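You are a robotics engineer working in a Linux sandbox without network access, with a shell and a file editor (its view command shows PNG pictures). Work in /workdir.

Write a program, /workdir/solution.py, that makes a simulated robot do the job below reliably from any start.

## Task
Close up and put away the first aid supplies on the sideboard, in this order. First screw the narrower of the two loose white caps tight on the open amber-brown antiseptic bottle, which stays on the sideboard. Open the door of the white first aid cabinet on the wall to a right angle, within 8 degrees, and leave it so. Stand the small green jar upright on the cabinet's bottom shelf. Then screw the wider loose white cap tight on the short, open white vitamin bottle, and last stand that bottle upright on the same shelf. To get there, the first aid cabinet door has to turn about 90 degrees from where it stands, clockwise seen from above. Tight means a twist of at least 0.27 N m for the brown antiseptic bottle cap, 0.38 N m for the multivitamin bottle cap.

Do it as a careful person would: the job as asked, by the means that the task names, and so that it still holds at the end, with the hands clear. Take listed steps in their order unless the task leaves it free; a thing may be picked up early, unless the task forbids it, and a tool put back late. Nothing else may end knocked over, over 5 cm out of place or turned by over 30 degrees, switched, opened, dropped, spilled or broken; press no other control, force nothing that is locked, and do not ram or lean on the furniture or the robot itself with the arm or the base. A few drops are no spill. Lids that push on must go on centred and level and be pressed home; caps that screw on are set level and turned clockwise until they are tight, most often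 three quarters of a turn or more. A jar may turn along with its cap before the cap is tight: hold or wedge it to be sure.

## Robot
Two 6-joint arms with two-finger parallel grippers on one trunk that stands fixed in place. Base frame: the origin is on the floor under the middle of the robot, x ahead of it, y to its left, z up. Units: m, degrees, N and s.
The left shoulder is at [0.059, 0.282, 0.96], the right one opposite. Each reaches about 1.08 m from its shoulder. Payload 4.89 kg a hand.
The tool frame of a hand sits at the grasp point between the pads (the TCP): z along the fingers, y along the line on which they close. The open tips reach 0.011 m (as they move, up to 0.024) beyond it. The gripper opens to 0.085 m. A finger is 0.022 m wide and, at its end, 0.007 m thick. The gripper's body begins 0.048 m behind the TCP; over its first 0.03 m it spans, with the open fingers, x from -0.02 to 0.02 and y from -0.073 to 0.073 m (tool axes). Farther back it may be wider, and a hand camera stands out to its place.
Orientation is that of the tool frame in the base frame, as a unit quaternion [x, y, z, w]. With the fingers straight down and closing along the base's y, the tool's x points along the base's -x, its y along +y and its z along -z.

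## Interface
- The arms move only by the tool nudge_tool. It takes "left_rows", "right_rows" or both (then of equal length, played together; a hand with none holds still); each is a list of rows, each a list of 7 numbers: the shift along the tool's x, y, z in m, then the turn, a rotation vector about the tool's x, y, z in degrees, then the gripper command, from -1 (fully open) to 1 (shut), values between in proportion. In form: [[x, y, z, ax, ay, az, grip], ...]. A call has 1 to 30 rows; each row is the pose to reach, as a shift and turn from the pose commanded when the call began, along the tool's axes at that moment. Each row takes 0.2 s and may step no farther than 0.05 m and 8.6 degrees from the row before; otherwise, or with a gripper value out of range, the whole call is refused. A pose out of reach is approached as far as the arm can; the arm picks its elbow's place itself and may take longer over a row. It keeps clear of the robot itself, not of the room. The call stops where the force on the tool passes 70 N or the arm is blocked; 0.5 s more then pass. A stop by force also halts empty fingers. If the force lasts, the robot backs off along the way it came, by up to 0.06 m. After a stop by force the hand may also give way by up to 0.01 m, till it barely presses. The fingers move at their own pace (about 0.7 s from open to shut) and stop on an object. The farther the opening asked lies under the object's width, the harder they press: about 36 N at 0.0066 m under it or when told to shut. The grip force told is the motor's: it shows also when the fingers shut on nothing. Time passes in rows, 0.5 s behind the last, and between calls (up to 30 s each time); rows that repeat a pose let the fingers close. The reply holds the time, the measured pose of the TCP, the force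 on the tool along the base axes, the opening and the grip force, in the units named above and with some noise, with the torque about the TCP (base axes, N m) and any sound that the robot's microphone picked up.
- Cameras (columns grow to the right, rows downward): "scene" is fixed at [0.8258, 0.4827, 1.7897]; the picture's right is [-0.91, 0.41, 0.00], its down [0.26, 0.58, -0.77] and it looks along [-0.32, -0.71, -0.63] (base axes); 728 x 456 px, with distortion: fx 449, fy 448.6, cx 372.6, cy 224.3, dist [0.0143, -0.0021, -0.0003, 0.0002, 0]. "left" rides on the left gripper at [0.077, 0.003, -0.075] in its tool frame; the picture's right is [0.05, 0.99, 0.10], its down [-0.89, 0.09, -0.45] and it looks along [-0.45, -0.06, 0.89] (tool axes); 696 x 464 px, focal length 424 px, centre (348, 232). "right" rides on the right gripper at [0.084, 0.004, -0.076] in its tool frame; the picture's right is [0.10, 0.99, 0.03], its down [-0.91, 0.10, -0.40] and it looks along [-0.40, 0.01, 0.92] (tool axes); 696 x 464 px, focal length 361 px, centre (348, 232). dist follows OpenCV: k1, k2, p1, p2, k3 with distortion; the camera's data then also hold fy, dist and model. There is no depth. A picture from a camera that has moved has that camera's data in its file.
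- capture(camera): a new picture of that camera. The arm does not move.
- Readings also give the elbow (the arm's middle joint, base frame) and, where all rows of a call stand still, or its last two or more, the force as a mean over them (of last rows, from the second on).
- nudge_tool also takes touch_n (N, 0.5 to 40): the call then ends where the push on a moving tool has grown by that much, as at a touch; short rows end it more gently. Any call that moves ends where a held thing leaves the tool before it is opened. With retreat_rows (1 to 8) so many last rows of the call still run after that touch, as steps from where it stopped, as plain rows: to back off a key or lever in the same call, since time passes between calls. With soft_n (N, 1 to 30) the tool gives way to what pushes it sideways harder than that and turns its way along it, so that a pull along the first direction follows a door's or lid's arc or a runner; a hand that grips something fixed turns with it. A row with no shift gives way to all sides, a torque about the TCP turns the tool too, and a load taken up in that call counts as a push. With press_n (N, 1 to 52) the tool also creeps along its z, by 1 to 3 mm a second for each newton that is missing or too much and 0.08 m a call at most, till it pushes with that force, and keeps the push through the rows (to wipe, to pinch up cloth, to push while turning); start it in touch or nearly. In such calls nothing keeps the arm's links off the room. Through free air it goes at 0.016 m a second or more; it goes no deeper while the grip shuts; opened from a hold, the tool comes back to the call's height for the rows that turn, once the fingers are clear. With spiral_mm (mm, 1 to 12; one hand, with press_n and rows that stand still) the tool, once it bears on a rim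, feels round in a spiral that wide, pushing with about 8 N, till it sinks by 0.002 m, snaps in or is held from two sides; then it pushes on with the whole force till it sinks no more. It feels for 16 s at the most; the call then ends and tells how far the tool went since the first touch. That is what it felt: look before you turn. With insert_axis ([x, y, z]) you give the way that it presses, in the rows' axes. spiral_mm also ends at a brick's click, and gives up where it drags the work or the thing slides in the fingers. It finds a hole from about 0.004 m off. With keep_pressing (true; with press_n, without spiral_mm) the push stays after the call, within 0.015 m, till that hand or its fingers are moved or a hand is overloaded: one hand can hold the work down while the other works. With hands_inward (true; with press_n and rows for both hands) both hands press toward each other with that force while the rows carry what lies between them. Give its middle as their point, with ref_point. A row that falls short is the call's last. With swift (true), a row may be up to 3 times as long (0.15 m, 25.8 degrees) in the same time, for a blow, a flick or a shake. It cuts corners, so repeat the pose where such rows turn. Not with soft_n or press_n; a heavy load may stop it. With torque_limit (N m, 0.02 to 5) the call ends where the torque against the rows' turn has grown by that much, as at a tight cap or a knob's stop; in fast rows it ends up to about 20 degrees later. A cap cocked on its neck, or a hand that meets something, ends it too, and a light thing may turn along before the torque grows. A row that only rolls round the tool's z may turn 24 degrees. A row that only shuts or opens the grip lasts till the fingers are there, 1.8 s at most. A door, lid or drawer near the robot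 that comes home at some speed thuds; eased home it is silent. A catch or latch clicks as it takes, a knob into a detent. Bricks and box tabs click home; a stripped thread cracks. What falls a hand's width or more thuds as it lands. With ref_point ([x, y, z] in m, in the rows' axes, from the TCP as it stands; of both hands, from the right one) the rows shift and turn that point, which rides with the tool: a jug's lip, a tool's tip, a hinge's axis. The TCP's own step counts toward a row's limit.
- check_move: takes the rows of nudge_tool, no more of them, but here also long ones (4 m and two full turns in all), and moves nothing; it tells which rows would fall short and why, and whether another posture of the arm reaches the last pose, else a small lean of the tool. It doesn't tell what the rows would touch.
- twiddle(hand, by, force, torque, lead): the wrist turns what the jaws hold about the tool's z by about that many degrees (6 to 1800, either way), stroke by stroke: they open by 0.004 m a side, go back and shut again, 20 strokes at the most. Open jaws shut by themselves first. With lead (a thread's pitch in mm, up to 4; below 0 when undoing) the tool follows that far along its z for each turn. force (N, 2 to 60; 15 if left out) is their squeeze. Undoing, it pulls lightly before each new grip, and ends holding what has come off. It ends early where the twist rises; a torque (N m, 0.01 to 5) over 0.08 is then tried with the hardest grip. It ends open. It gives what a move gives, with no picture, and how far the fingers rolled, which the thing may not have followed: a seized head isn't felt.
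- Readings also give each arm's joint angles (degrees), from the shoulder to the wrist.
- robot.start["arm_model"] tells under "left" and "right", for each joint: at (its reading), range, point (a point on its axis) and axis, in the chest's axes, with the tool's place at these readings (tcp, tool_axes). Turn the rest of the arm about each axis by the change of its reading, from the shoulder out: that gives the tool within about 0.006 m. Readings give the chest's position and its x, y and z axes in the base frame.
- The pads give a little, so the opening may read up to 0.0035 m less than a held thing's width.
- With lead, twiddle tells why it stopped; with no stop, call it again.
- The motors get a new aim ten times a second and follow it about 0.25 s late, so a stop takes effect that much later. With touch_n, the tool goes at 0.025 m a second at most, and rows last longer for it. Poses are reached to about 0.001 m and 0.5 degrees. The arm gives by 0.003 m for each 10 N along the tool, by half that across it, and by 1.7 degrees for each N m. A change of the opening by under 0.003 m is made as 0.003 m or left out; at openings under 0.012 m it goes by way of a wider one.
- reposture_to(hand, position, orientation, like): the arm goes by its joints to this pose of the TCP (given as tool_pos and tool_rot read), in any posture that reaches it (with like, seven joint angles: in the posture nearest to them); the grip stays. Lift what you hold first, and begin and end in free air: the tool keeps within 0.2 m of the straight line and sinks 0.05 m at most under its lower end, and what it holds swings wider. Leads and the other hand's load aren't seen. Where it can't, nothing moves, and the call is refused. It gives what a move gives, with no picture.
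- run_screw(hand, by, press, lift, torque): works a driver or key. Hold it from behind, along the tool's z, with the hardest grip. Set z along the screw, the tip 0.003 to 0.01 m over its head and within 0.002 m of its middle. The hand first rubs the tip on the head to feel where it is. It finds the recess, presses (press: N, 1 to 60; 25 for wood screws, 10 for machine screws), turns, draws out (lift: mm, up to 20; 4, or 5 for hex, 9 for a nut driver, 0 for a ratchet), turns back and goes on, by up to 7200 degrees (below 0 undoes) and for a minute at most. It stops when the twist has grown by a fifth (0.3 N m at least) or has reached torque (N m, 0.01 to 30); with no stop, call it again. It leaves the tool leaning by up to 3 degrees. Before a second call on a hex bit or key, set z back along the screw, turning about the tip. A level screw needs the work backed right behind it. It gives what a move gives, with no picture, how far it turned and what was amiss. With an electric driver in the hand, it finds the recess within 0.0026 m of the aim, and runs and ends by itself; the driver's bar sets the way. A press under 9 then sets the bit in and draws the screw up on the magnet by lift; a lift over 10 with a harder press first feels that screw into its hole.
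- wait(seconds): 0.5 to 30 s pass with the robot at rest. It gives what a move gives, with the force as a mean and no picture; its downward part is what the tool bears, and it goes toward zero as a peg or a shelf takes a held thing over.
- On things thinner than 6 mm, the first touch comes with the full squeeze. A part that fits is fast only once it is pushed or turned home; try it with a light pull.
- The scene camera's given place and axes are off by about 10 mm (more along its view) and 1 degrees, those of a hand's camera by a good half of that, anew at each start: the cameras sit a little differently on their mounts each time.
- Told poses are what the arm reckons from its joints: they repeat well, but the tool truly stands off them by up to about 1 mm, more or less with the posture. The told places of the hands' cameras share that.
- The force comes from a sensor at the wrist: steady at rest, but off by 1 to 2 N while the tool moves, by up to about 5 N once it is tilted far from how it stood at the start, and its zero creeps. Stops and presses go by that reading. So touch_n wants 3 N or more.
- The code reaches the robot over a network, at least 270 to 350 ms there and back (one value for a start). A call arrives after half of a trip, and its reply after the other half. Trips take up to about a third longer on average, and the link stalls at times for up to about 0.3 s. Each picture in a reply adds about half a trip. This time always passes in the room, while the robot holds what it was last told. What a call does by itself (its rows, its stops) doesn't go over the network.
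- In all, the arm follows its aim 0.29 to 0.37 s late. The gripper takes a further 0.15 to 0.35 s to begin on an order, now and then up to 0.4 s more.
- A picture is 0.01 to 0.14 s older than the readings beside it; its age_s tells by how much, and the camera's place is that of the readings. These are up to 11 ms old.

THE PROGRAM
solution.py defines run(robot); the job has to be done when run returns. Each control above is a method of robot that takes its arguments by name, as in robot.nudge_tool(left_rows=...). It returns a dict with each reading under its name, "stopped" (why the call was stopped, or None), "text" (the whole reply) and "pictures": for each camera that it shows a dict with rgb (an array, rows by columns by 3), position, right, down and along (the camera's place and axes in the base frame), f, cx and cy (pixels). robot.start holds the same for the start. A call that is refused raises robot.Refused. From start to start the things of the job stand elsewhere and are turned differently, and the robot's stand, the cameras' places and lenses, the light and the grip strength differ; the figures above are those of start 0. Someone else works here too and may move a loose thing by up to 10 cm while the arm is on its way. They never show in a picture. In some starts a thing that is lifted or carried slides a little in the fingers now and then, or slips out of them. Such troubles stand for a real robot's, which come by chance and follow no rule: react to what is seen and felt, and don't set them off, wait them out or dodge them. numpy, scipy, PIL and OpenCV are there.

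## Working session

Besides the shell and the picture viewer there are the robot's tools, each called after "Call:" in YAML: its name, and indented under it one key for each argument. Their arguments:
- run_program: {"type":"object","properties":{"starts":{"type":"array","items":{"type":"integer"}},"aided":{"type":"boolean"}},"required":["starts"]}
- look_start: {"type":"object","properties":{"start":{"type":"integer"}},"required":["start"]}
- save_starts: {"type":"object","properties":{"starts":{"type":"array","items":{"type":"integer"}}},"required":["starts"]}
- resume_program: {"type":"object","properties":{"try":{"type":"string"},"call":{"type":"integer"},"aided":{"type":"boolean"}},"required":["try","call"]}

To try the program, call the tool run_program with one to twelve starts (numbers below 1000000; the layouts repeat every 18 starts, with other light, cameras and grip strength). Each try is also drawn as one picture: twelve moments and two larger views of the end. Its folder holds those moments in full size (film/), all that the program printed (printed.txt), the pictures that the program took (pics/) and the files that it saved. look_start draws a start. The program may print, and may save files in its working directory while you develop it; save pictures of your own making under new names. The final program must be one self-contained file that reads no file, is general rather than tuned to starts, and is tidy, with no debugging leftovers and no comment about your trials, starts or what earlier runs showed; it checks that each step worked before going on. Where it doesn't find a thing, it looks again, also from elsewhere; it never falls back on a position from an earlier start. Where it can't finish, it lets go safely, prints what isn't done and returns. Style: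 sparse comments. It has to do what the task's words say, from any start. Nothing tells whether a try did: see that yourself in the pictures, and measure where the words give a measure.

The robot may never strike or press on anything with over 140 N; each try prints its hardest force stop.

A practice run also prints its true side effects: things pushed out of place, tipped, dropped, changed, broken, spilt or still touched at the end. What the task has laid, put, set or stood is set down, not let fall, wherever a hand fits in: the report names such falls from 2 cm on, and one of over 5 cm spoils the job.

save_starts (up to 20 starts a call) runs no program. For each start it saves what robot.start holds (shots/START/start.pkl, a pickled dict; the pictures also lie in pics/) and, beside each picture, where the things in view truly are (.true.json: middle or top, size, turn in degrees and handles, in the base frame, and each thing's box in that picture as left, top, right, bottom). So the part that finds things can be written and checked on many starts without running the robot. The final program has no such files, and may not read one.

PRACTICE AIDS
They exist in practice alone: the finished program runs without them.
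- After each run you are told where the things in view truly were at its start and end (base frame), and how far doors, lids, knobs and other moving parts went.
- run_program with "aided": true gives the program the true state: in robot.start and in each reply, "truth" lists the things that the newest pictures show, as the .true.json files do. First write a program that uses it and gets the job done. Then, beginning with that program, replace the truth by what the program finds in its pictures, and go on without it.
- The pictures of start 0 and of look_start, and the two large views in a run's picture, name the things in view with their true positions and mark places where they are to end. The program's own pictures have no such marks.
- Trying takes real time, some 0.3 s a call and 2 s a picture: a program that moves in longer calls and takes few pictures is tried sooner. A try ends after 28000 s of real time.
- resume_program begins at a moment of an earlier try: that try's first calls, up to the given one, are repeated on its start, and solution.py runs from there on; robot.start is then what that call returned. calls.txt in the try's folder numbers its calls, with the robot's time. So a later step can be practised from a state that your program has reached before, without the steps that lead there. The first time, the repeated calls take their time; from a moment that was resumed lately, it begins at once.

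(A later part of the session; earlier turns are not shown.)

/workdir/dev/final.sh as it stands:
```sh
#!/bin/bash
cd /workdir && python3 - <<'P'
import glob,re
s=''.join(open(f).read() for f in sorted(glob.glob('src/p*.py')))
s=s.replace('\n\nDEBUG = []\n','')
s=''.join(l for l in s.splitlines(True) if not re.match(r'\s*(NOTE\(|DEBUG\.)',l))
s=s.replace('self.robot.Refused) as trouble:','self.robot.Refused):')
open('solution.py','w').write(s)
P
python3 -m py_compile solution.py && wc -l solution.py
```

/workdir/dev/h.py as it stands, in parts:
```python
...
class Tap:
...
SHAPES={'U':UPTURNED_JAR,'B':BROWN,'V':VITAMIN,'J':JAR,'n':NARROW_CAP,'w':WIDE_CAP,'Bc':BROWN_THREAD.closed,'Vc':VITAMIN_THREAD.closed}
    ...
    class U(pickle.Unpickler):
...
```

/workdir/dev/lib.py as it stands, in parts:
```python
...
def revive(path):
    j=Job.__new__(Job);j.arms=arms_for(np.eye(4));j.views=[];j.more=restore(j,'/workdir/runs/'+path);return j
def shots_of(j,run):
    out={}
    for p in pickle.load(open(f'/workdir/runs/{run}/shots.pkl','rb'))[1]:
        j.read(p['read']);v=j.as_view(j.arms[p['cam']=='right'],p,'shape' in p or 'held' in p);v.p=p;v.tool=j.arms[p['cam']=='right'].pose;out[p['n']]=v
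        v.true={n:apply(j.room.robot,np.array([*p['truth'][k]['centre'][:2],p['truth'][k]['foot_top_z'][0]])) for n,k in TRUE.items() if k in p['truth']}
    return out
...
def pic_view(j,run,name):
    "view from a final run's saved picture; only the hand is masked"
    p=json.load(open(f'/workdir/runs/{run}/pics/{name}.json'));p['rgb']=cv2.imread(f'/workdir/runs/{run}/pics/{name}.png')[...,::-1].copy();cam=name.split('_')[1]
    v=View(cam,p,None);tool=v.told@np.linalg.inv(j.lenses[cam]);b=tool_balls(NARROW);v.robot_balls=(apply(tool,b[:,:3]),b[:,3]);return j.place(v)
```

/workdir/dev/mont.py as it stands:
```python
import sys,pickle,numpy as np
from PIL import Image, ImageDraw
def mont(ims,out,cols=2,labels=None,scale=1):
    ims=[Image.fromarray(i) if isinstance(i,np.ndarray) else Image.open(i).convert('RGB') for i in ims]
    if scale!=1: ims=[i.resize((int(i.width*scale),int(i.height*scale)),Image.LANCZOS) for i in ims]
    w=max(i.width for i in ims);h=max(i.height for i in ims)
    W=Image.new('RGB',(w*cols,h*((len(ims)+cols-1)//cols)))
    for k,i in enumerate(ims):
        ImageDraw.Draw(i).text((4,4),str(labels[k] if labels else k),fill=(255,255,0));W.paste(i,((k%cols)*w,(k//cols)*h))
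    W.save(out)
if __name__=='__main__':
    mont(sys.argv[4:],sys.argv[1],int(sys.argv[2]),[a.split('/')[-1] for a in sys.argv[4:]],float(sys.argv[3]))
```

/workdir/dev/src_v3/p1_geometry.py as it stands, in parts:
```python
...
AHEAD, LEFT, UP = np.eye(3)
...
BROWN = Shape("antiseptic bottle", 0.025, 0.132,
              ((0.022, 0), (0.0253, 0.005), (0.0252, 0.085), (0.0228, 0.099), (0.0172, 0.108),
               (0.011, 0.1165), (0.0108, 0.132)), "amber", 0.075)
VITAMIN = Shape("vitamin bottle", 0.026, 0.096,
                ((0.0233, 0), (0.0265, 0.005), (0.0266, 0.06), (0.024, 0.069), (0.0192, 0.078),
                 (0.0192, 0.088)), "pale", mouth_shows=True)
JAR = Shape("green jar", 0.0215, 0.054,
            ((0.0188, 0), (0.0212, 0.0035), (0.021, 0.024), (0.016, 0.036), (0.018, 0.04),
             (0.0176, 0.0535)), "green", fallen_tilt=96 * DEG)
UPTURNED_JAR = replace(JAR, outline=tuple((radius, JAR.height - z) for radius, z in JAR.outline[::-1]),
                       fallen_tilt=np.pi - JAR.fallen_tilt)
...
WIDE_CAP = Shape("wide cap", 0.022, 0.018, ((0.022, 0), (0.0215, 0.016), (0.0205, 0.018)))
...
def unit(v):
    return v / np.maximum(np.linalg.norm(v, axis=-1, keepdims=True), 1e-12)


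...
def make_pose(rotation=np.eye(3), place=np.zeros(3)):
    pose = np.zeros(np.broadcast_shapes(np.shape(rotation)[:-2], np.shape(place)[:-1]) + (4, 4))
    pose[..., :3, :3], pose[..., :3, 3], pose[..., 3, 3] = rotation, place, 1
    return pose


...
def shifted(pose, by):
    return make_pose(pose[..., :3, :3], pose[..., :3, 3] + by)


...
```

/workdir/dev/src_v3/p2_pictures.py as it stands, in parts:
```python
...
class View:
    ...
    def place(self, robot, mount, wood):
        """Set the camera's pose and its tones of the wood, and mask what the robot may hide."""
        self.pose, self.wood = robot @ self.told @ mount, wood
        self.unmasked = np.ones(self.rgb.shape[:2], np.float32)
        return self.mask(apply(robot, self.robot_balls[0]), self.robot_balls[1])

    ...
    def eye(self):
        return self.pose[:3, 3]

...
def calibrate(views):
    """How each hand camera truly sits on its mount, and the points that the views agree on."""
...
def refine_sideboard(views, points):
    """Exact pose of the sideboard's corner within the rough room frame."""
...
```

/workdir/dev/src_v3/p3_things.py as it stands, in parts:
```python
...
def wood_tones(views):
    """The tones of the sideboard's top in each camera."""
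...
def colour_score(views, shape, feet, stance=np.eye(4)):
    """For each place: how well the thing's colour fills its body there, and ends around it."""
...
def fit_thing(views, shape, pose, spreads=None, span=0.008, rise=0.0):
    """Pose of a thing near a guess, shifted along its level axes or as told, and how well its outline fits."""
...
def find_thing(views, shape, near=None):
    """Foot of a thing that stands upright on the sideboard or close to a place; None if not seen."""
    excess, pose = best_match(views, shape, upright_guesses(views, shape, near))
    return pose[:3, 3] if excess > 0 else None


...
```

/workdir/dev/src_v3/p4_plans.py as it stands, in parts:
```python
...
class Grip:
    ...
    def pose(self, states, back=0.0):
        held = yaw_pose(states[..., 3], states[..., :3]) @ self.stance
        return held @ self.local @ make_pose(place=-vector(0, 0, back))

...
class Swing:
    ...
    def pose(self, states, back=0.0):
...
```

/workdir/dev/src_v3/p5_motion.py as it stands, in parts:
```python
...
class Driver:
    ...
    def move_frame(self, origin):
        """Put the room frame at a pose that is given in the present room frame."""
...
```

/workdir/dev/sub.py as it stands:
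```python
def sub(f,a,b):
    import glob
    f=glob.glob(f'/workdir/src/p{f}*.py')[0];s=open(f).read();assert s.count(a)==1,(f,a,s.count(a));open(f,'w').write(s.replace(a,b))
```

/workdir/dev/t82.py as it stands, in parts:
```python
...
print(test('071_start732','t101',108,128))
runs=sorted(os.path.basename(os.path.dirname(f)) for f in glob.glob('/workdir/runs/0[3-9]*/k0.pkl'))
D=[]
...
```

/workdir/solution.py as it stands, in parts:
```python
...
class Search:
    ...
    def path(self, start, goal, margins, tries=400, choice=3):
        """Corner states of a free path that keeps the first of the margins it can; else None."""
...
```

Call:
run_program:
  starts: [1800,1801,1802,1805,1807,1813,1814,1815,1816,1817]

```text
start 1800: the program ran to its end; ended at 804 s after 207 calls; force stops 0; side effects: none; picture: runs/073_start1800/film.png
truly, at the start (base frame, m): brown antiseptic bottle middle [0.723, -0.474, 0.866], turned -115.0 degrees; first aid cabinet door middle [0.687, -0.573, 1.35], turned to 0.0 degrees (shut 0.0, open 105.0); green balm jar middle [0.66, -0.35, 0.825], turned 37.0 degrees; multivitamin bottle middle [0.433, -0.542, 0.848], turned -169.0 degrees
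truly, at the end (base frame, m): brown antiseptic bottle middle [0.724, -0.474, 0.866], turned -118.0 degrees; first aid cabinet door middle [0.651, -0.316, 1.35], turned to 92.4 degrees (shut 0.0, open 105.0); green balm jar middle [0.731, -0.599, 1.157], turned 11.0 degrees; bottom first aid cabinet shelf top [0.745, -0.618, 1.132], turned -128.0 degrees; multivitamin bottle middle [0.681, -0.666, 1.18], turned -145.0 degrees
truly, parts that move: first aid cabinet door turns from 0 (shut) to 105 (open) degrees: 0 at the start, 0 to 92.4 on the way, 92.4 at the end; surface cleaner bottle trigger turns from 0 (shut) to 20 (open) degrees: -0 at the start, -0 to -0 on the way, -0 at the end; right sideboard door turns from 0 (shut) to 108 (open) degrees: 0 at the start, 0 to 0 on the way, 0 at the end
Both bottles are capped, the cabinet stands open and the supplies are on its bottom shelf.

start 1801: the program ran to its end; ended at 865 s after 233 calls; force stops 0; side effects: none; picture: runs/073_start1801/film.png
truly, at the start (base frame, m): brown antiseptic bottle middle [0.873, -0.108, 0.872], turned 160.0 degrees; first aid cabinet door middle [0.874, -0.007, 1.355], turned to 0.0 degrees (shut 0.0, open 105.0); green balm jar middle [0.714, 0.15, 0.831], turned 96.0 degrees; multivitamin bottle middle [0.645, 0.087, 0.854], turned -95.0 degrees
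truly, at the end (base frame, m): brown antiseptic bottle middle [0.873, -0.109, 0.872], turned 156.0 degrees; first aid cabinet door middle [0.696, 0.179, 1.355], turned to 91.1 degrees (shut 0.0, open 105.0); green balm jar middle [0.912, -0.118, 1.163], turned -33.0 degrees; multivitamin bottle middle [0.922, -0.029, 1.186], turned -97.0 degrees
truly, parts that move: first aid cabinet door turns from 0 (shut) to 105 (open) degrees: 0 at the start, 0 to 91.1 on the way, 91.1 at the end; kitchen scale tare button slides from 0 (shut) to 2 (open) mm: -0 at the start, -0 to -0 on the way, -0 at the end; surface cleaner bottle trigger turns from 0 (shut) to 20 (open) degrees: -0 at the start, -0 to -0 on the way, -0 at the end; right sideboard door turns from 0 (shut) to 108 (open) degrees: 0 at the start, 0 to 0 on the way, 0 at the end
Both bottles are capped, the cabinet stands open and the supplies are on its bottom shelf.

start 1802: the program ran to its end; ended at 632 s after 168 calls; force stops 0; side effects: none; picture: runs/073_start1802/film.png
truly, at the start (base frame, m): brown antiseptic bottle middle [0.819, 0.035, 0.862], turned -31.0 degrees; first aid cabinet door middle [0.881, -0.126, 1.345], turned to 0.0 degrees (shut 0.0, open 105.0); green balm jar middle [0.727, 0.06, 0.821], turned 96.0 degrees; multivitamin bottle middle [0.642, -0.261, 0.844], turned -15.0 degrees
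truly, at the end (base frame, m): brown antiseptic bottle middle [0.819, 0.035, 0.862], turned -31.0 degrees; first aid cabinet door middle [0.713, 0.068, 1.345], turned to 91.0 degrees (shut 0.0, open 105.0); green balm jar middle [0.919, -0.219, 1.153], turned 96.0 degrees; bottom first aid cabinet shelf top [0.954, -0.133, 1.128], turned -96.0 degrees; multivitamin bottle middle [0.931, -0.129, 1.176], turned 4.0 degrees
truly, parts that move: first aid cabinet door turns from 0 (shut) to 105 (open) degrees: 0 at the start, 0 to 91 on the way, 91 at the end; kitchen scale tare button slides from 0 (shut) to 2 (open) mm: -0 at the start, -0 to -0 on the way, -0 at the end; surface cleaner bottle trigger turns from 0 (shut) to 20 (open) degrees: -0 at the start, -0 to -0 on the way, -0 at the end; top sideboard drawer slides from 0 (shut) to 308 (open) mm: 0 at the start, 0 to 0 on the way, 0 at the end; right sideboard door turns from 0 (shut) to 108 (open) degrees: 0 at the start, 0 to 0 on the way, 0 at the end
Both bottles are capped, the cabinet stands open and the supplies are on its bottom shelf.

start 1805: the program ran to its end; ended at 621 s after 166 calls; force stops 0; side effects: none; picture: runs/073_start1805/film.png
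truly, at the start (base frame, m): brown antiseptic bottle middle [0.88, -0.17, 0.859], turned 68.0 degrees; first aid cabinet door middle [0.804, -0.007, 1.343], turned to 0.0 degrees (shut 0.0, open 105.0); green balm jar middle [0.681, 0.118, 0.818], turned 105.0 degrees; multivitamin bottle middle [0.567, -0.084, 0.841], turned 14.0 degrees
truly, at the end (base frame, m): brown antiseptic bottle middle [0.882, -0.17, 0.859], turned 66.0 degrees; first aid cabinet door middle [0.613, 0.165, 1.343], turned to 91.4 degrees (shut 0.0, open 105.0); green balm jar middle [0.852, -0.094, 1.15], turned 106.0 degrees; bottom first aid cabinet shelf top [0.877, -0.005, 1.126], turned -89.0 degrees; multivitamin bottle middle [0.853, -0.004, 1.173], turned 20.0 degrees
truly, parts that move: first aid cabinet door turns from 0 (shut) to 105 (open) degrees: 0 at the start, 0 to 91.4 on the way, 91.4 at the end; kitchen scale tare button slides from 0 (shut) to 2 (open) mm: -0 at the start, -0 to -0 on the way, -0 at the end; surface cleaner bottle trigger turns from 0 (shut) to 20 (open) degrees: -0 at the start, -0 to -0 on the way, -0 at the end; right sideboard door turns from 0 (shut) to 108 (open) degrees: 0 at the start, 0 to 0 on the way, 0 at the end
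Both bottles are capped, the cabinet stands open and the supplies are on its bottom shelf.

start 1807: the program ran to its end; ended at 866 s after 215 calls; force stops 0; side effects: none; picture: runs/073_start1807/film.png
truly, at the start (base frame, m): brown antiseptic bottle middle [0.59, -0.678, 0.867], turned 39.0 degrees; first aid cabinet door middle [0.536, -0.703, 1.35], turned to 0.0 degrees (shut 0.0, open 105.0); green balm jar middle [0.546, -0.511, 0.826], turned 40.0 degrees; multivitamin bottle middle [0.241, -0.655, 0.849], turned 117.0 degrees
truly, at the end (base frame, m): brown antiseptic bottle middle [0.589, -0.677, 0.867], turned 37.0 degrees; first aid cabinet door middle [0.545, -0.447, 1.35], turned to 90.9 degrees (shut 0.0, open 105.0); green balm jar middle [0.567, -0.735, 1.158], turned 21.0 degrees; bottom first aid cabinet shelf top [0.585, -0.757, 1.133], turned -139.0 degrees; multivitamin bottle middle [0.508, -0.793, 1.181], turned 32.0 degrees
truly, parts that move: first aid cabinet door turns from 0 (shut) to 105 (open) degrees: 0 at the start, 0 to 90.9 on the way, 90.9 at the end; kitchen scale tare button slides from 0 (shut) to 2 (open) mm: -0 at the start, -0 to -0 on the way, -0 at the end; surface cleaner bottle trigger turns from 0 (shut) to 20 (open) degrees: -0 at the start, -0 to -0 on the way, -0 at the end; right sideboard door turns from 0 (shut) to 108 (open) degrees: 0 at the start, 0 to 0 on the way, 0 at the end
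Both bottles are capped, the cabinet stands open and the supplies are on its bottom shelf.

start 1813: the program ran to its end; ended at 623 s after 171 calls; force stops 0; side effects: none; picture: runs/073_start1813/film.png
truly, at the start (base frame, m): brown antiseptic bottle middle [0.818, 0.018, 0.871], turned -98.0 degrees; first aid cabinet door middle [0.851, -0.1, 1.354], turned to 0.0 degrees (shut 0.0, open 105.0); green balm jar middle [0.723, 0.023, 0.83], turned 100.0 degrees; multivitamin bottle middle [0.636, -0.104, 0.853], turned -142.0 degrees
truly, at the end (base frame, m): brown antiseptic bottle middle [0.816, 0.018, 0.871], turned -98.0 degrees; first aid cabinet door middle [0.674, 0.085, 1.354], turned to 90.8 degrees (shut 0.0, open 105.0); green balm jar middle [0.887, -0.191, 1.162], turned 100.0 degrees; bottom first aid cabinet shelf top [0.924, -0.104, 1.137], turned -93.0 degrees; multivitamin bottle middle [0.899, -0.102, 1.185], turned -136.0 degrees
truly, parts that move: first aid cabinet door turns from 0 (shut) to 105 (open) degrees: 0 at the start, 0 to 90.8 on the way, 90.8 at the end; kitchen scale tare button slides from 0 (shut) to 2 (open) mm: -0 at the start, -0 to -0 on the way, -0 at the end; surface cleaner bottle trigger turns from 0 (shut) to 20 (open) degrees: -0 at the start, -0 to -0 on the way, -0 at the end; top sideboard drawer slides from 0 (shut) to 308 (open) mm: 0 at the start, 0 to 0 on the way, 0 at the end; right sideboard door turns from 0 (shut) to 108 (open) degrees: 0 at the start, 0 to 0 on the way, 0 at the end
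Both bottles are capped, the cabinet stands open and the supplies are on its bottom shelf.

start 1814: the program ran to its end; ended at 628 s after 169 calls; force stops 0; side effects: none; picture: runs/073_start1814/film.png
truly, at the start (base frame, m): brown antiseptic bottle middle [0.829, 0.068, 0.862], turned -175.0 degrees; first aid cabinet door middle [0.817, -0.148, 1.345], turned to 0.0 degrees (shut 0.0, open 105.0); green balm jar middle [0.685, 0.0, 0.821], turned 76.0 degrees; multivitamin bottle middle [0.64, -0.147, 0.844], turned -38.0 degrees
truly, at the end (base frame, m): brown antiseptic bottle middle [0.828, 0.07, 0.862], turned -169.0 degrees; first aid cabinet door middle [0.651, 0.048, 1.345], turned to 91.2 degrees (shut 0.0, open 105.0); green balm jar middle [0.859, -0.158, 1.153], turned 69.0 degrees; bottom first aid cabinet shelf top [0.89, -0.155, 1.128], turned -97.0 degrees; multivitamin bottle middle [0.857, -0.241, 1.176], turned -30.0 degrees
truly, parts that move: first aid cabinet door turns from 0 (shut) to 105 (open) degrees: 0 at the start, 0 to 91.2 on the way, 91.2 at the end; kitchen scale tare button slides from 0 (shut) to 2 (open) mm: -0 at the start, -0 to -0 on the way, -0 at the end; surface cleaner bottle trigger turns from 0 (shut) to 20 (open) degrees: -0 at the start, -0 to -0 on the way, -0 at the end; top sideboard drawer slides from 0 (shut) to 308 (open) mm: 0 at the start, 0 to 0 on the way, 0 at the end; right sideboard door turns from 0 (shut) to 108 (open) degrees: 0 at the start, 0 to 0 on the way, 0 at the end
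Both bottles are capped, the cabinet stands open and the supplies are on its bottom shelf.

start 1815: the program ran to its end; ended at 598 s after 163 calls; force stops 0; side effects: none; picture: runs/073_start1815/film.png
truly, at the start (base frame, m): brown antiseptic bottle middle [0.823, 0.173, 0.872], turned -75.0 degrees; first aid cabinet door middle [0.89, -0.069, 1.356], turned to 0.0 degrees (shut 0.0, open 105.0); green balm jar middle [0.738, 0.088, 0.831], turned 72.0 degrees; multivitamin bottle middle [0.684, -0.217, 0.854], turned -14.0 degrees
truly, at the end (base frame, m): brown antiseptic bottle middle [0.824, 0.174, 0.872], turned -75.0 degrees; first aid cabinet door middle [0.715, 0.121, 1.356], turned to 91.5 degrees (shut 0.0, open 105.0); green balm jar middle [0.935, -0.062, 1.163], turned 82.0 degrees; bottom first aid cabinet shelf top [0.963, -0.073, 1.138], turned -94.0 degrees; multivitamin bottle middle [0.934, -0.15, 1.186], turned 7.0 degrees
truly, parts that move: first aid cabinet door turns from 0 (shut) to 105 (open) degrees: 0 at the start, 0 to 91.5 on the way, 91.5 at the end; kitchen scale tare button slides from 0 (shut) to 2 (open) mm: -0 at the start, -0 to -0 on the way, -0 at the end; surface cleaner bottle trigger turns from 0 (shut) to 20 (open) degrees: -0 at the start, -0 to -0 on the way, -0 at the end; right sideboard door turns from 0 (shut) to 108 (open) degrees: 0 at the start, 0 to 0 on the way, 0 at the end
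Both bottles are capped, the cabinet stands open and the supplies are on its bottom shelf.

start 1816: the program ran to its end; ended at 691 s after 192 calls; force stops 0; side effects: none; picture: runs/073_start1816/film.png
truly, at the start (base frame, m): brown antiseptic bottle middle [0.82, 0.174, 0.861], turned 102.0 degrees; first aid cabinet door middle [0.827, -0.061, 1.345], turned to 0.0 degrees (shut 0.0, open 105.0); green balm jar middle [0.671, 0.061, 0.82], turned 90.0 degrees; multivitamin bottle middle [0.713, -0.265, 0.843], turned 134.0 degrees
truly, at the end (base frame, m): brown antiseptic bottle middle [0.822, 0.175, 0.861], turned 102.0 degrees; first aid cabinet door middle [0.632, 0.107, 1.345], turned to 91.3 degrees (shut 0.0, open 105.0); green balm jar middle [0.875, -0.072, 1.152], turned 111.0 degrees; bottom first aid cabinet shelf top [0.9, -0.057, 1.127], turned -88.0 degrees; multivitamin bottle middle [0.881, -0.17, 1.175], turned 145.0 degrees
truly, parts that move: first aid cabinet door turns from 0 (shut) to 105 (open) degrees: 0 at the start, 0 to 91.3 on the way, 91.3 at the end; kitchen scale tare button slides from 0 (shut) to 2 (open) mm: -0 at the start, -0 to -0 on the way, -0 at the end; surface cleaner bottle trigger turns from 0 (shut) to 20 (open) degrees: -0 at the start, -0 to -0 on the way, -0 at the end; top sideboard drawer slides from 0 (shut) to 308 (open) mm: 0 at the start, 0 to 0 on the way, 0 at the end; right sideboard door turns from 0 (shut) to 108 (open) degrees: 0 at the start, 0 to 0 on the way, 0 at the end
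Both bottles are capped, the cabinet stands open and the supplies are on its bottom shelf.

start 1817: the program ran to its end; ended at 672 s after 179 calls; force stops 0; side effects: none; picture: runs/073_start1817/film.png
truly, at the start (base frame, m): brown antiseptic bottle middle [0.914, -0.272, 0.87], turned -56.0 degrees; first aid cabinet door middle [0.85, -0.126, 1.354], turned to 0.0 degrees (shut 0.0, open 105.0); green balm jar middle [0.705, 0.036, 0.829], turned 89.0 degrees; multivitamin bottle middle [0.678, -0.044, 0.852], turned 74.0 degrees
truly, at the end (base frame, m): brown antiseptic bottle middle [0.916, -0.271, 0.87], turned -55.0 degrees; first aid cabinet door middle [0.68, 0.065, 1.354], turned to 90.8 degrees (shut 0.0, open 105.0); green balm jar middle [0.887, -0.211, 1.161], turned 46.0 degrees; bottom first aid cabinet shelf top [0.923, -0.132, 1.136], turned -95.0 degrees; multivitamin bottle middle [0.897, -0.129, 1.184], turned 65.0 degrees
truly, parts that move: first aid cabinet door turns from 0 (shut) to 105 (open) degrees: 0 at the start, 0 to 90.8 on the way, 90.8 at the end; kitchen scale tare button slides from 0 (shut) to 2 (open) mm: -0 at the start, -0 to -0 on the way, -0 at the end; surface cleaner bottle trigger turns from 0 (shut) to 20 (open) degrees: -0 at the start, -0 to -0 on the way, -0 at the end; right sideboard door turns from 0 (shut) to 108 (open) degrees: 0 at the start, 0 to 0 on the way, 0 at the end; top sideboard drawer slides from 0 (shut) to 308 (open) mm: 0 at the start, 0 to 0 on the way, 0 at the end
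Both bottles are capped, the cabinet stands open and the supplies are on its bottom shelf.
```

```bash
cd /workdir && ls runs/073_start1800/film | tr '\n' ' '; cat > dev/ends.py <<'EOF'
import sys,glob,cv2,numpy as np,json,os
ims=[]
for d in sorted(glob.glob(f'/workdir/runs/{sys.argv[1]}_start*')):
    f=cv2.imread(d+'/film.png');im=cv2.resize(f[600:,640:],(512,320),interpolation=cv2.INTER_AREA)
    im=np.clip(im*1.25,0,255).astype(np.uint8);cv2.putText(im,d.split('start')[1],(20,20),0,.7,(0,0,255),2);ims.append(im)
    print(d.split('start')[1],'waits',sum('wait' in l for l in open(d+'/calls.txt')),'captures',sum('capture' in l for l in open(d+'/calls.txt')),end='; ')
while len(ims)%3: ims.append(ims[0]*0)
cv2.imwrite('/tmp/m.png',np.vstack([np.hstack(ims[i:i+3]) for i in range(0,len(ims),3)]))
EOF
python3 dev/ends.py 073
```

```text
00_0s.png 01_27s.png 02_55s.png 03_114s.png 04_142s.png 05_189s.png 06_237s.png 07_296s.png 08_390s.png 09_505s.png 10_653s.png 11_804s.png 1800 waits 0 captures 29; 1801 waits 1 captures 46; 1802 waits 0 captures 25; 1805 waits 0 captures 25; 1807 waits 0 captures 32; 1813 waits 0 captures 25; 1814 waits 0 captures 25; 1815 waits 0 captures 25; 1816 waits 0 captures 25; 1817 waits 0 captures 27; 
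```

View /tmp/m.png

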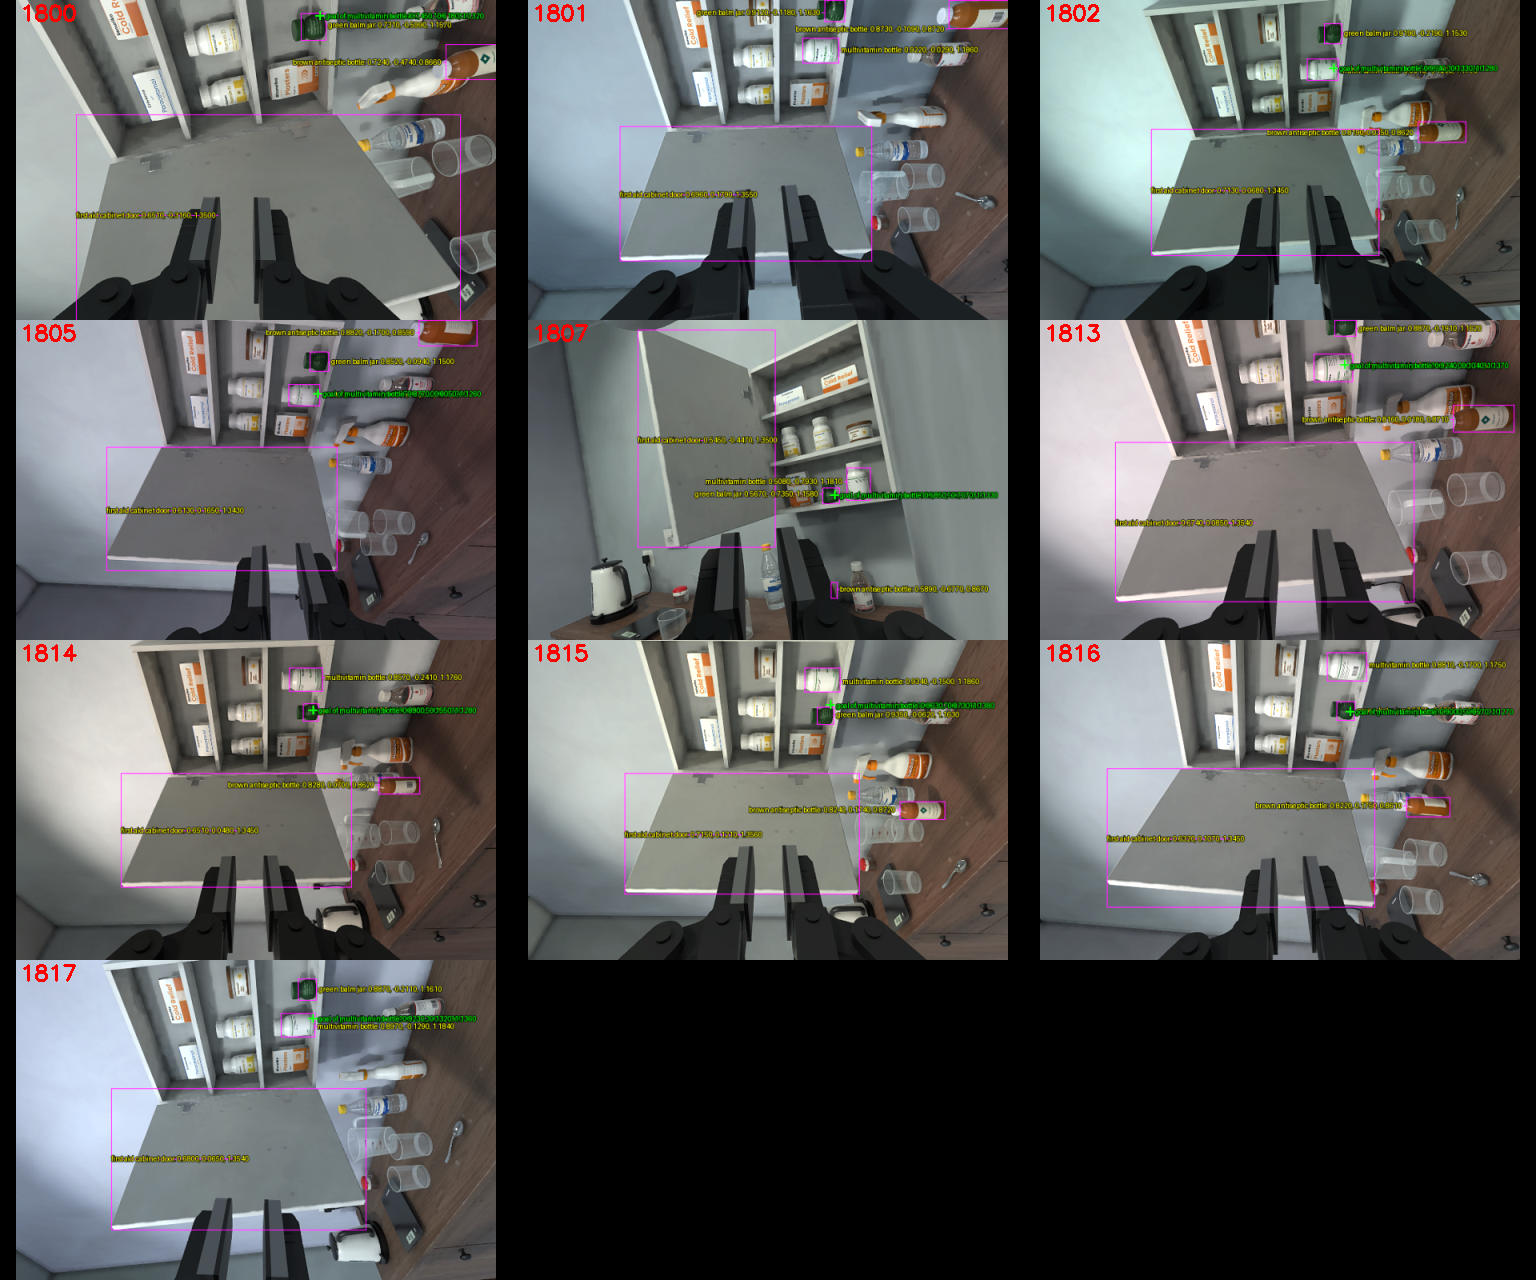

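```bash
cd /workdir && md5sum solution.py && grep -n -E "wait|capture" runs/073_start1801/calls.txt | awk '{printf "%s(%s)%s ", $1,$2,($4=="wait"?"WAIT":"")}' | sed 's/[0-9]*://g'; echo; ls runs/073_start1801/pics | grep png | tr '\n' ' '; python3 - <<'EOF'
import cv2,glob,numpy as np,os
fs=sorted(glob.glob('/workdir/runs/073_start1801/pics/*.png'))[13:]
ims=[]
for f in fs:
    im=cv2.resize(cv2.imread(f),(300,200),interpolation=cv2.INTER_AREA);cv2.putText(im,os.path.basename(f)[:5],(4,16),0,.55,(0,255,255),1);ims.append(im)
while len(ims)%5: ims.append(ims[0]*0)
cv2.imwrite('/tmp/m.png',np.vstack([np.hstack(ims[i:i+5]) for i in range(0,len(ims),5)]))
EOF
```

```text
2c1693b8fd3b92bd15af70fecb91c8a1  solution.py
3(10.0) 5(14.5) 7(19.3) 9(22.8) 11(28.3) 14(40.9) 16(47.3) 18(51.8) 20(56.7) 22(63.6) 24(100.5) 33(126.0) 38(137.8) 45(156.4) 76(273.5) 80(288.8) 82(293.1) 84(297.8) 86(301.4) 89(313.3) 91(318.1) 93(323.2) 95(328.4) 110(409.3) 112(413.8) 116(442.1) 125(466.1) 130(487.7) 134(496.4)WAIT 141(517.2) 144(529.8) 146(534.0) 149(545.6) 152(556.7) 156(572.6) 158(577.4) 160(581.1) 162(586.8) 165(626.1) 176(664.1) 181(699.6) 185(712.8) 190(724.5) 196(741.3) 220(821.1) 231(858.9) 233(864.9) 
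000_left.png 000_right.png 000_scene.png 004_left.png 006_left.png 009_left.png 011_left.png 014_left.png 019_right.png 022_right.png 024_right.png 027_right.png 030_right.png 033_right.png 046_left.png 052_left.png 061_left.png 100_left.png 105_left.png 108_left.png 110_left.png 112_left.png 116_right.png 118_right.png 120_right.png 122_right.png 140_right.png 142_right.png 147_left.png 157_left.png 163_right.png 175_right.png 178_left.png 180_left.png 184_left.png 187_left.png 191_right.png 194_right.png 196_right.png 198_right.png 202_right.png 214_right.png 220_left.png 224_right.png 229_right.png 236_right.png 262_right.png 274_right.png 276_right.png 
```

View /tmp/m.png

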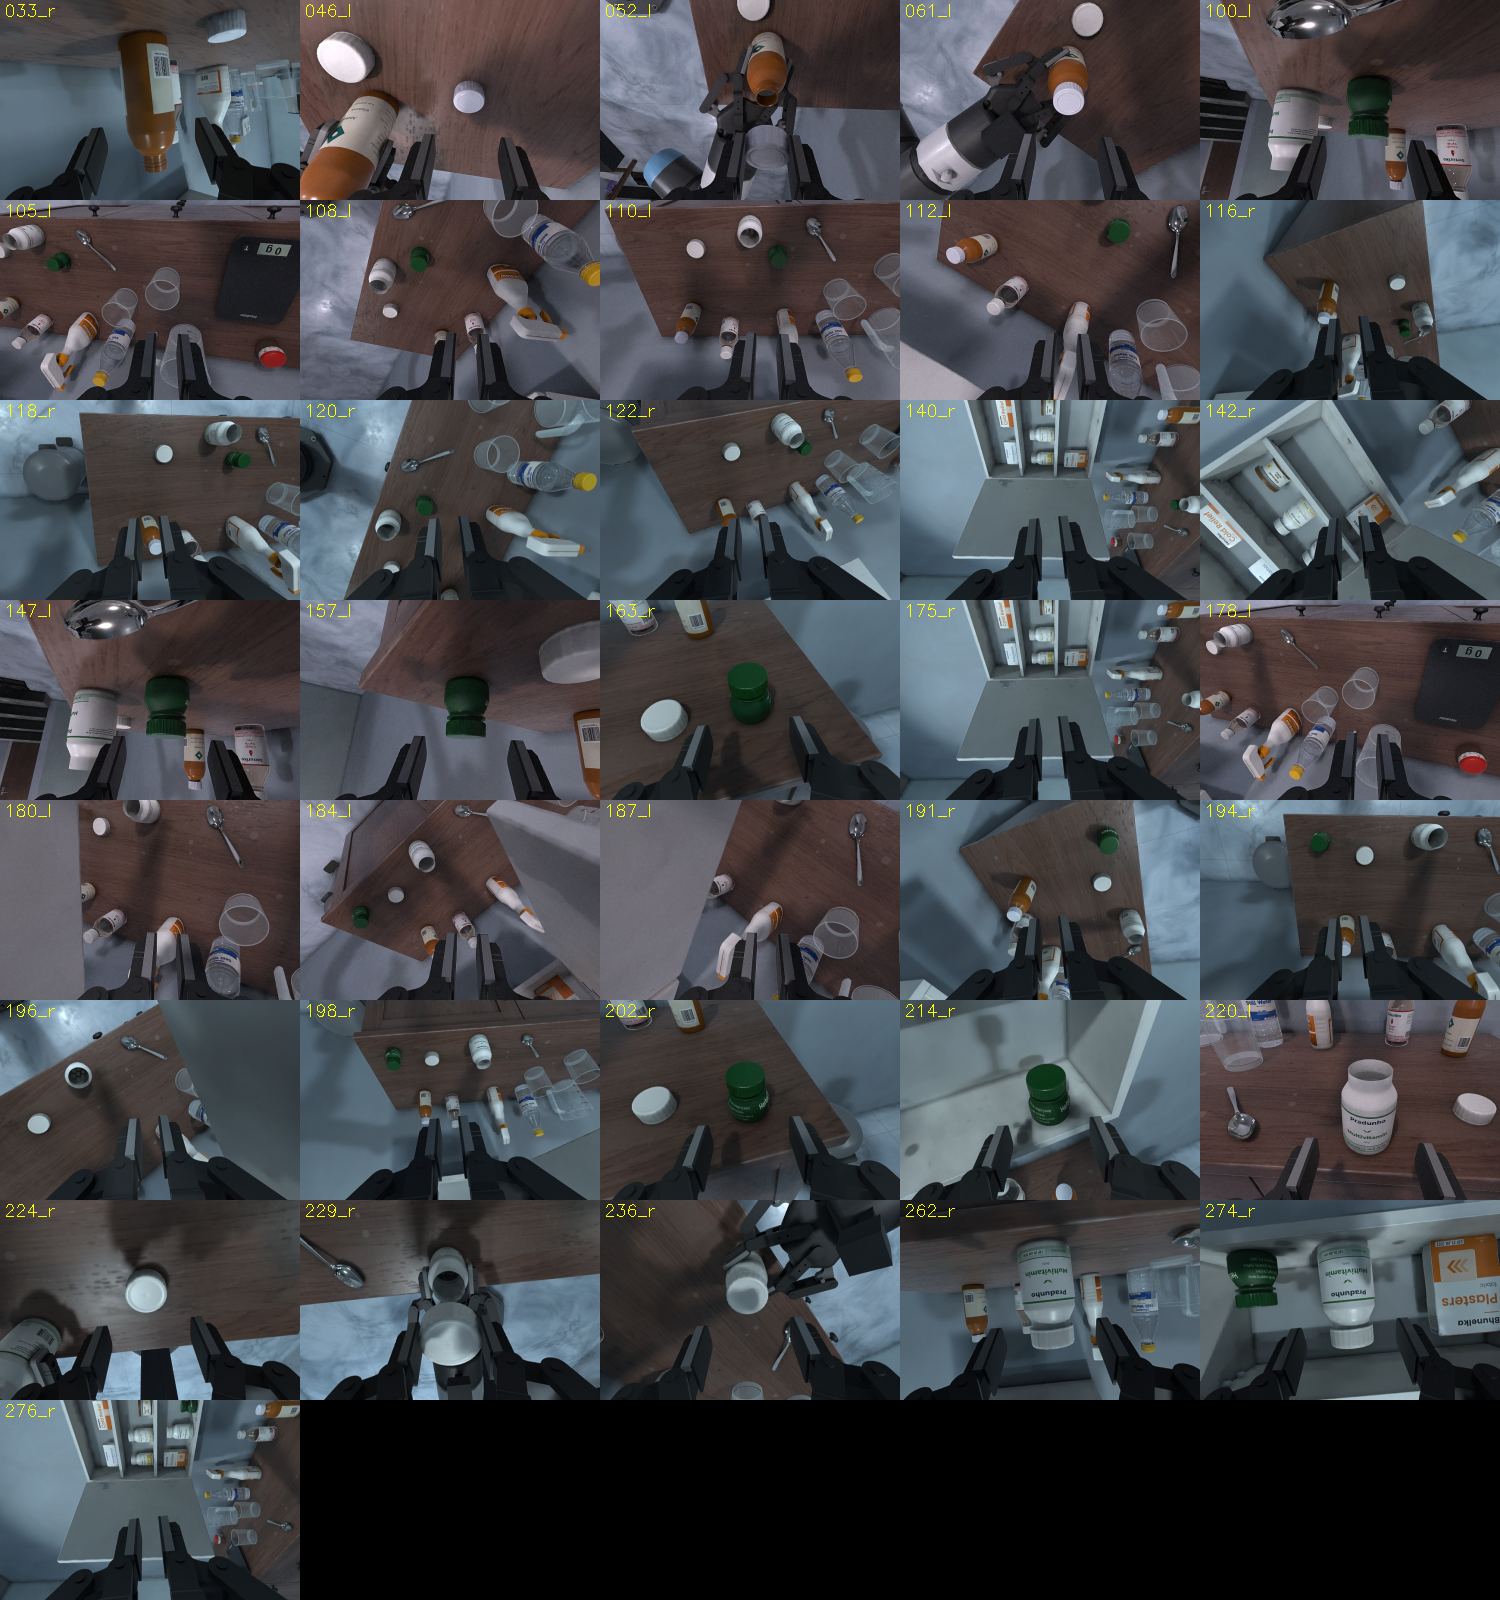

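```bash
cd /workdir/dev && cat > t89.py <<'EOF'
from lib import *
run='073_start1801'
src=[os.path.basename(os.path.dirname(f)) for f in sorted(glob.glob('/workdir/runs/0[3-9]*/k0.pkl')) if int(f.split('start')[1].split('/')[0])%18==1][-1]
j=revive(src+'/k0.pkl');j.mounts={k:np.eye(4) for k in j.mounts}
names=[os.path.basename(f)[:-4] for f in sorted(glob.glob(f'/workdir/runs/{run}/pics/*.png')) if 'scene' not in f]
V=[pic_view(j,run,n) for n in names[:12]]
corr,pts=calibrate(V);j.views=V[2:];j.mounts=corr;j.move_frame(refine_sideboard([j.place(v) for v in j.views],pts))
T=[v for v in j.views if v.pose[2,2]<-.4];j.woods=wood_tones(T);T=[j.place(v) for v in T]
th={s:find_thing(T,s) for s in (JAR,VITAMIN,WIDE_CAP,BROWN)};print({s.name:f for s,f in th.items()})
for n in ('100_left','147_left'):
    v=pic_view(j,run,n);f=th[JAR];ray=unit(f+.027*UP-v.eye);o=dict(rise=.0032*(abs(ray[2])<.3));g=make_pose(place=f)
    p,a=fit_thing([v],JAR,g,**o)
    print(n,'ray',ray[2].round(2),'agr',round(a,2),((p[:3,3]-f)*1e3).round(1),'up',round(fit_thing([v],UPTURNED_JAR,g,**o)[1],2),'rival',[(round(r[1],2),((r[0][:3,3]-f)*1e3).round(1)) for r in [fit_thing([v],JAR,g,span=.024)]],
      {s.name[:4]:round(float(colour_score([v],replace(s,colour='wood',coloured_from=0),x[None])[0][0]),2) for s,x in th.items() if x is not None})
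EOF
python3 t89.py
```

```text
{'green jar': array([-0.3092,  0.396 ,  0.    ]), 'vitamin bottle': array([-0.3748,  0.3293,  0.    ]), 'wide cap': array([-0.3268,  0.1933,  0.    ]), 'antiseptic bottle': array([-0.1342,  0.1466,  0.    ])}
100_left ray -0.26 agr 0.48 [ 4.5 -7.7 -3.6] up 0.43 rival [(np.float64(0.59), array([ 2.7, -1. ,  0. ]))] {'gree': 0.0, 'vita': 0.0, 'wide': 0.0, 'anti': 0.05}
147_left ray -0.27 agr 0.47 [ 4.  -4.1 -3.6] up 0.42 rival [(np.float64(0.63), array([ 2.9, -1.2,  0. ]))] {'gree': 0.0, 'vita': 0.0, 'wide': 0.0, 'anti': 0.0}
```

```bash
cd /workdir/dev && cat > e_e.py <<'EOF'
from sub import sub
sub(6,'''        guess, rise = shifted(stance, foot), 0.0032 * (abs(ray[2]) < 0.3)
        pose, agreement = fit_thing([view], shape, guess, rise=rise)
''','''        guess, rises = shifted(stance, foot), (0, 0.0032) if abs(ray[2]) < 0.3 else (0,)

        def best_fit(model):
            return max((fit_thing([view], model, guess, rise=rise) for rise in rises), key=lambda fit: fit[1])

        pose, agreement = best_fit(shape)
''')
sub(6,'''fit_thing([view], UPTURNED_JAR, guess, rise=rise)[1]''','''best_fit(UPTURNED_JAR)[1]''')
EOF
python3 e_e.py; cat > t90.py <<'EOF'
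from lib import *
runs=sorted(os.path.basename(os.path.dirname(f)) for f in glob.glob('/workdir/runs/0[3-9]*/k9.pkl') if os.path.exists(os.path.dirname(f)+'/k0.pkl'))
R=[];U=[]
for run in runs:
    j=revive(run+'/k9.pkl');S=shots_of(j,run)
    for n,v in S.items():
        if 'shape' in v.p:
            sh=[s for k,s in SHAPES.items() if k!='U' and s.name==v.p['shape'] and abs(s.height-v.p['closed'])<.002][0]
            f=v.p['foot'];ray=unit(f+sh.height/2*UP-v.eye)
            if abs(ray[2])>=.3: continue
            g=make_pose(place=f);a=fit_thing([v],sh,g,rise=.0032);b=fit_thing([v],sh,g);r=fit_thing([v],sh,g,span=.024)[1];c=max(a,b,key=lambda x:x[1])
            al=unit(ray*(1,1,0));ac=np.cross(UP,al)
            R.append((a[1],c[1],a[1]-r,c[1]-r,*[abs((p[0][:3,3]-f)@d)*1e3 for d in (al,ac) for p in (a,c)]))
            if sh is JAR: U.append((round(float(c[1]-max(fit_thing([v],UPTURNED_JAR,g,rise=x)[1] for x in (0,.0032))),2),run[-4:]))
R=np.array(R);print(len(R),'min agr old/new, margin old/new',R[:,:4].min(0));print('along old/new, across old/new',np.percentile(R[:,4:],[50,90,100],axis=0));print(sorted(U)[:5])
EOF
time python3 t90.py
```

```text
218 min agr old/new, margin old/new [ 0.4101  0.4101 -0.3568 -0.3568]
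along old/new, across old/new [[ 2.3035  2.1596  0.5016  0.5031]
 [ 5.6957  5.7613  1.5949  1.5937]
 [11.2175 11.2175  5.1122  5.1122]]
[(-0.2, 't732'), (-0.11, 't732'), (0.07, 't420'), (0.1, 't442'), (0.11, 't334')]
real	1m14.345s
user	1m12.596s
sys	0m3.693s
```

```bash
cd /workdir/dev && sed -i 's/^            al=unit/            if c[1]<.47 or c[1]-r<-.04: print(run,n,sh.name,round(c[1],2),round(r,2),((fit_thing([v],sh,g,span=.024)[0][:3,3]-f)*1e3).round())\n            al=unit/' t90.py && python3 t90.py | head -12; grep -h -c TROUBLE ../runs/0[3-9]*/log.txt | sort | uniq -c | tr '\n' ' '; grep -H "not where it should be" ../runs/0[3-9]*/log.txt | cut -c9-110 | head
```

```text
030_start324 95 antiseptic bottle 0.41 0.77 [19.  3.  0.]
030_start348 344 vitamin bottle 0.43 0.65 [-24.  -4.   0.]
044_start420 321 vitamin bottle 0.49 0.59 [-18.  -1.   0.]
071_start732 130 green jar 0.46 0.44 [-26.  20.   0.]
218 min agr old/new, margin old/new [ 0.4101  0.4101 -0.3568 -0.3568]
along old/new, across old/new [[ 2.3035  2.1596  0.5016  0.5031]
 [ 5.6957  5.7613  1.5949  1.5937]
 [11.2175 11.2175  5.1122  5.1122]]
[(-0.2, 't732'), (-0.11, 't732'), (0.07, 't420'), (0.1, 't442'), (0.11, 't334')]
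     56 0       7 1       3 2       3 3       1 4       6 5 030_start324/log.txt:TROUBLE # 95 the antiseptic bottle is not where it should be
030_start348/log.txt:TROUBLE # 344 the vitamin bottle is not where it should be
044_start420/log.txt:TROUBLE # 321 the vitamin bottle is not where it should be
```

```bash
cd /workdir && dev/final.sh && awk 'length>120' solution.py | wc -l; grep -c -E "NOTE|DEBUG|pickle|open\(" solution.py; grep -n "def sight" -A24 solution.py | cut -d- -f2- ; cp solution.py dev/final_v4.py; rm -rf dev/src_v4; cp -r src dev/src_v4; md5sum solution.py
```

```text
2180 solution.py
0
0
1888:    def sight(self, view, shape, foot, stance=np.eye(4)):
        """Where a picture shows a thing that ought to be at this place."""
        ray = unit(foot + shape.height / 2 * UP - view.eye)
        guess, rises = shifted(stance, foot), (0, 0.0032) if abs(ray[2]) < 0.3 else (0,)

        def best_fit(model):
            return max((fit_thing([view], model, guess, rise=rise) for rise in rises), key=lambda fit: fit[1])

        pose, agreement = best_fit(shape)
        _, rival = fit_thing([view], shape, guess, span=0.024)
        if shape is JAR and best_fit(UPTURNED_JAR)[1] > agreement + 0.08:
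            raise Trouble(f"the {shape.name} is the wrong way up")
        error = (pose[:3, 3] - stance[:3, 3] - foot) * (1, 1, 0)
        if agreement < max(0.42, rival - 0.08) or is_gone(view, shape, foot + error, stance):
            raise Trouble(f"the {shape.name} is not where it should be")
        # A level view tells distance poorly, so small shifts along it are not believed.
        along, doubt = unit(ray * (1, 1, 0)), 0.004 * ramp(abs(ray[2]), 0.6, 0.2)
        return foot + error - along * np.clip(error @ along, -doubt, doubt)

    # Handling

    def holds(self, arm, radius):
        return 1.62 * radius < arm.width < 2 * radius + 0.004

    def clasp(self, arm, radius, name):
a131591c695934b27401cd035c75f2c1  solution.py
```

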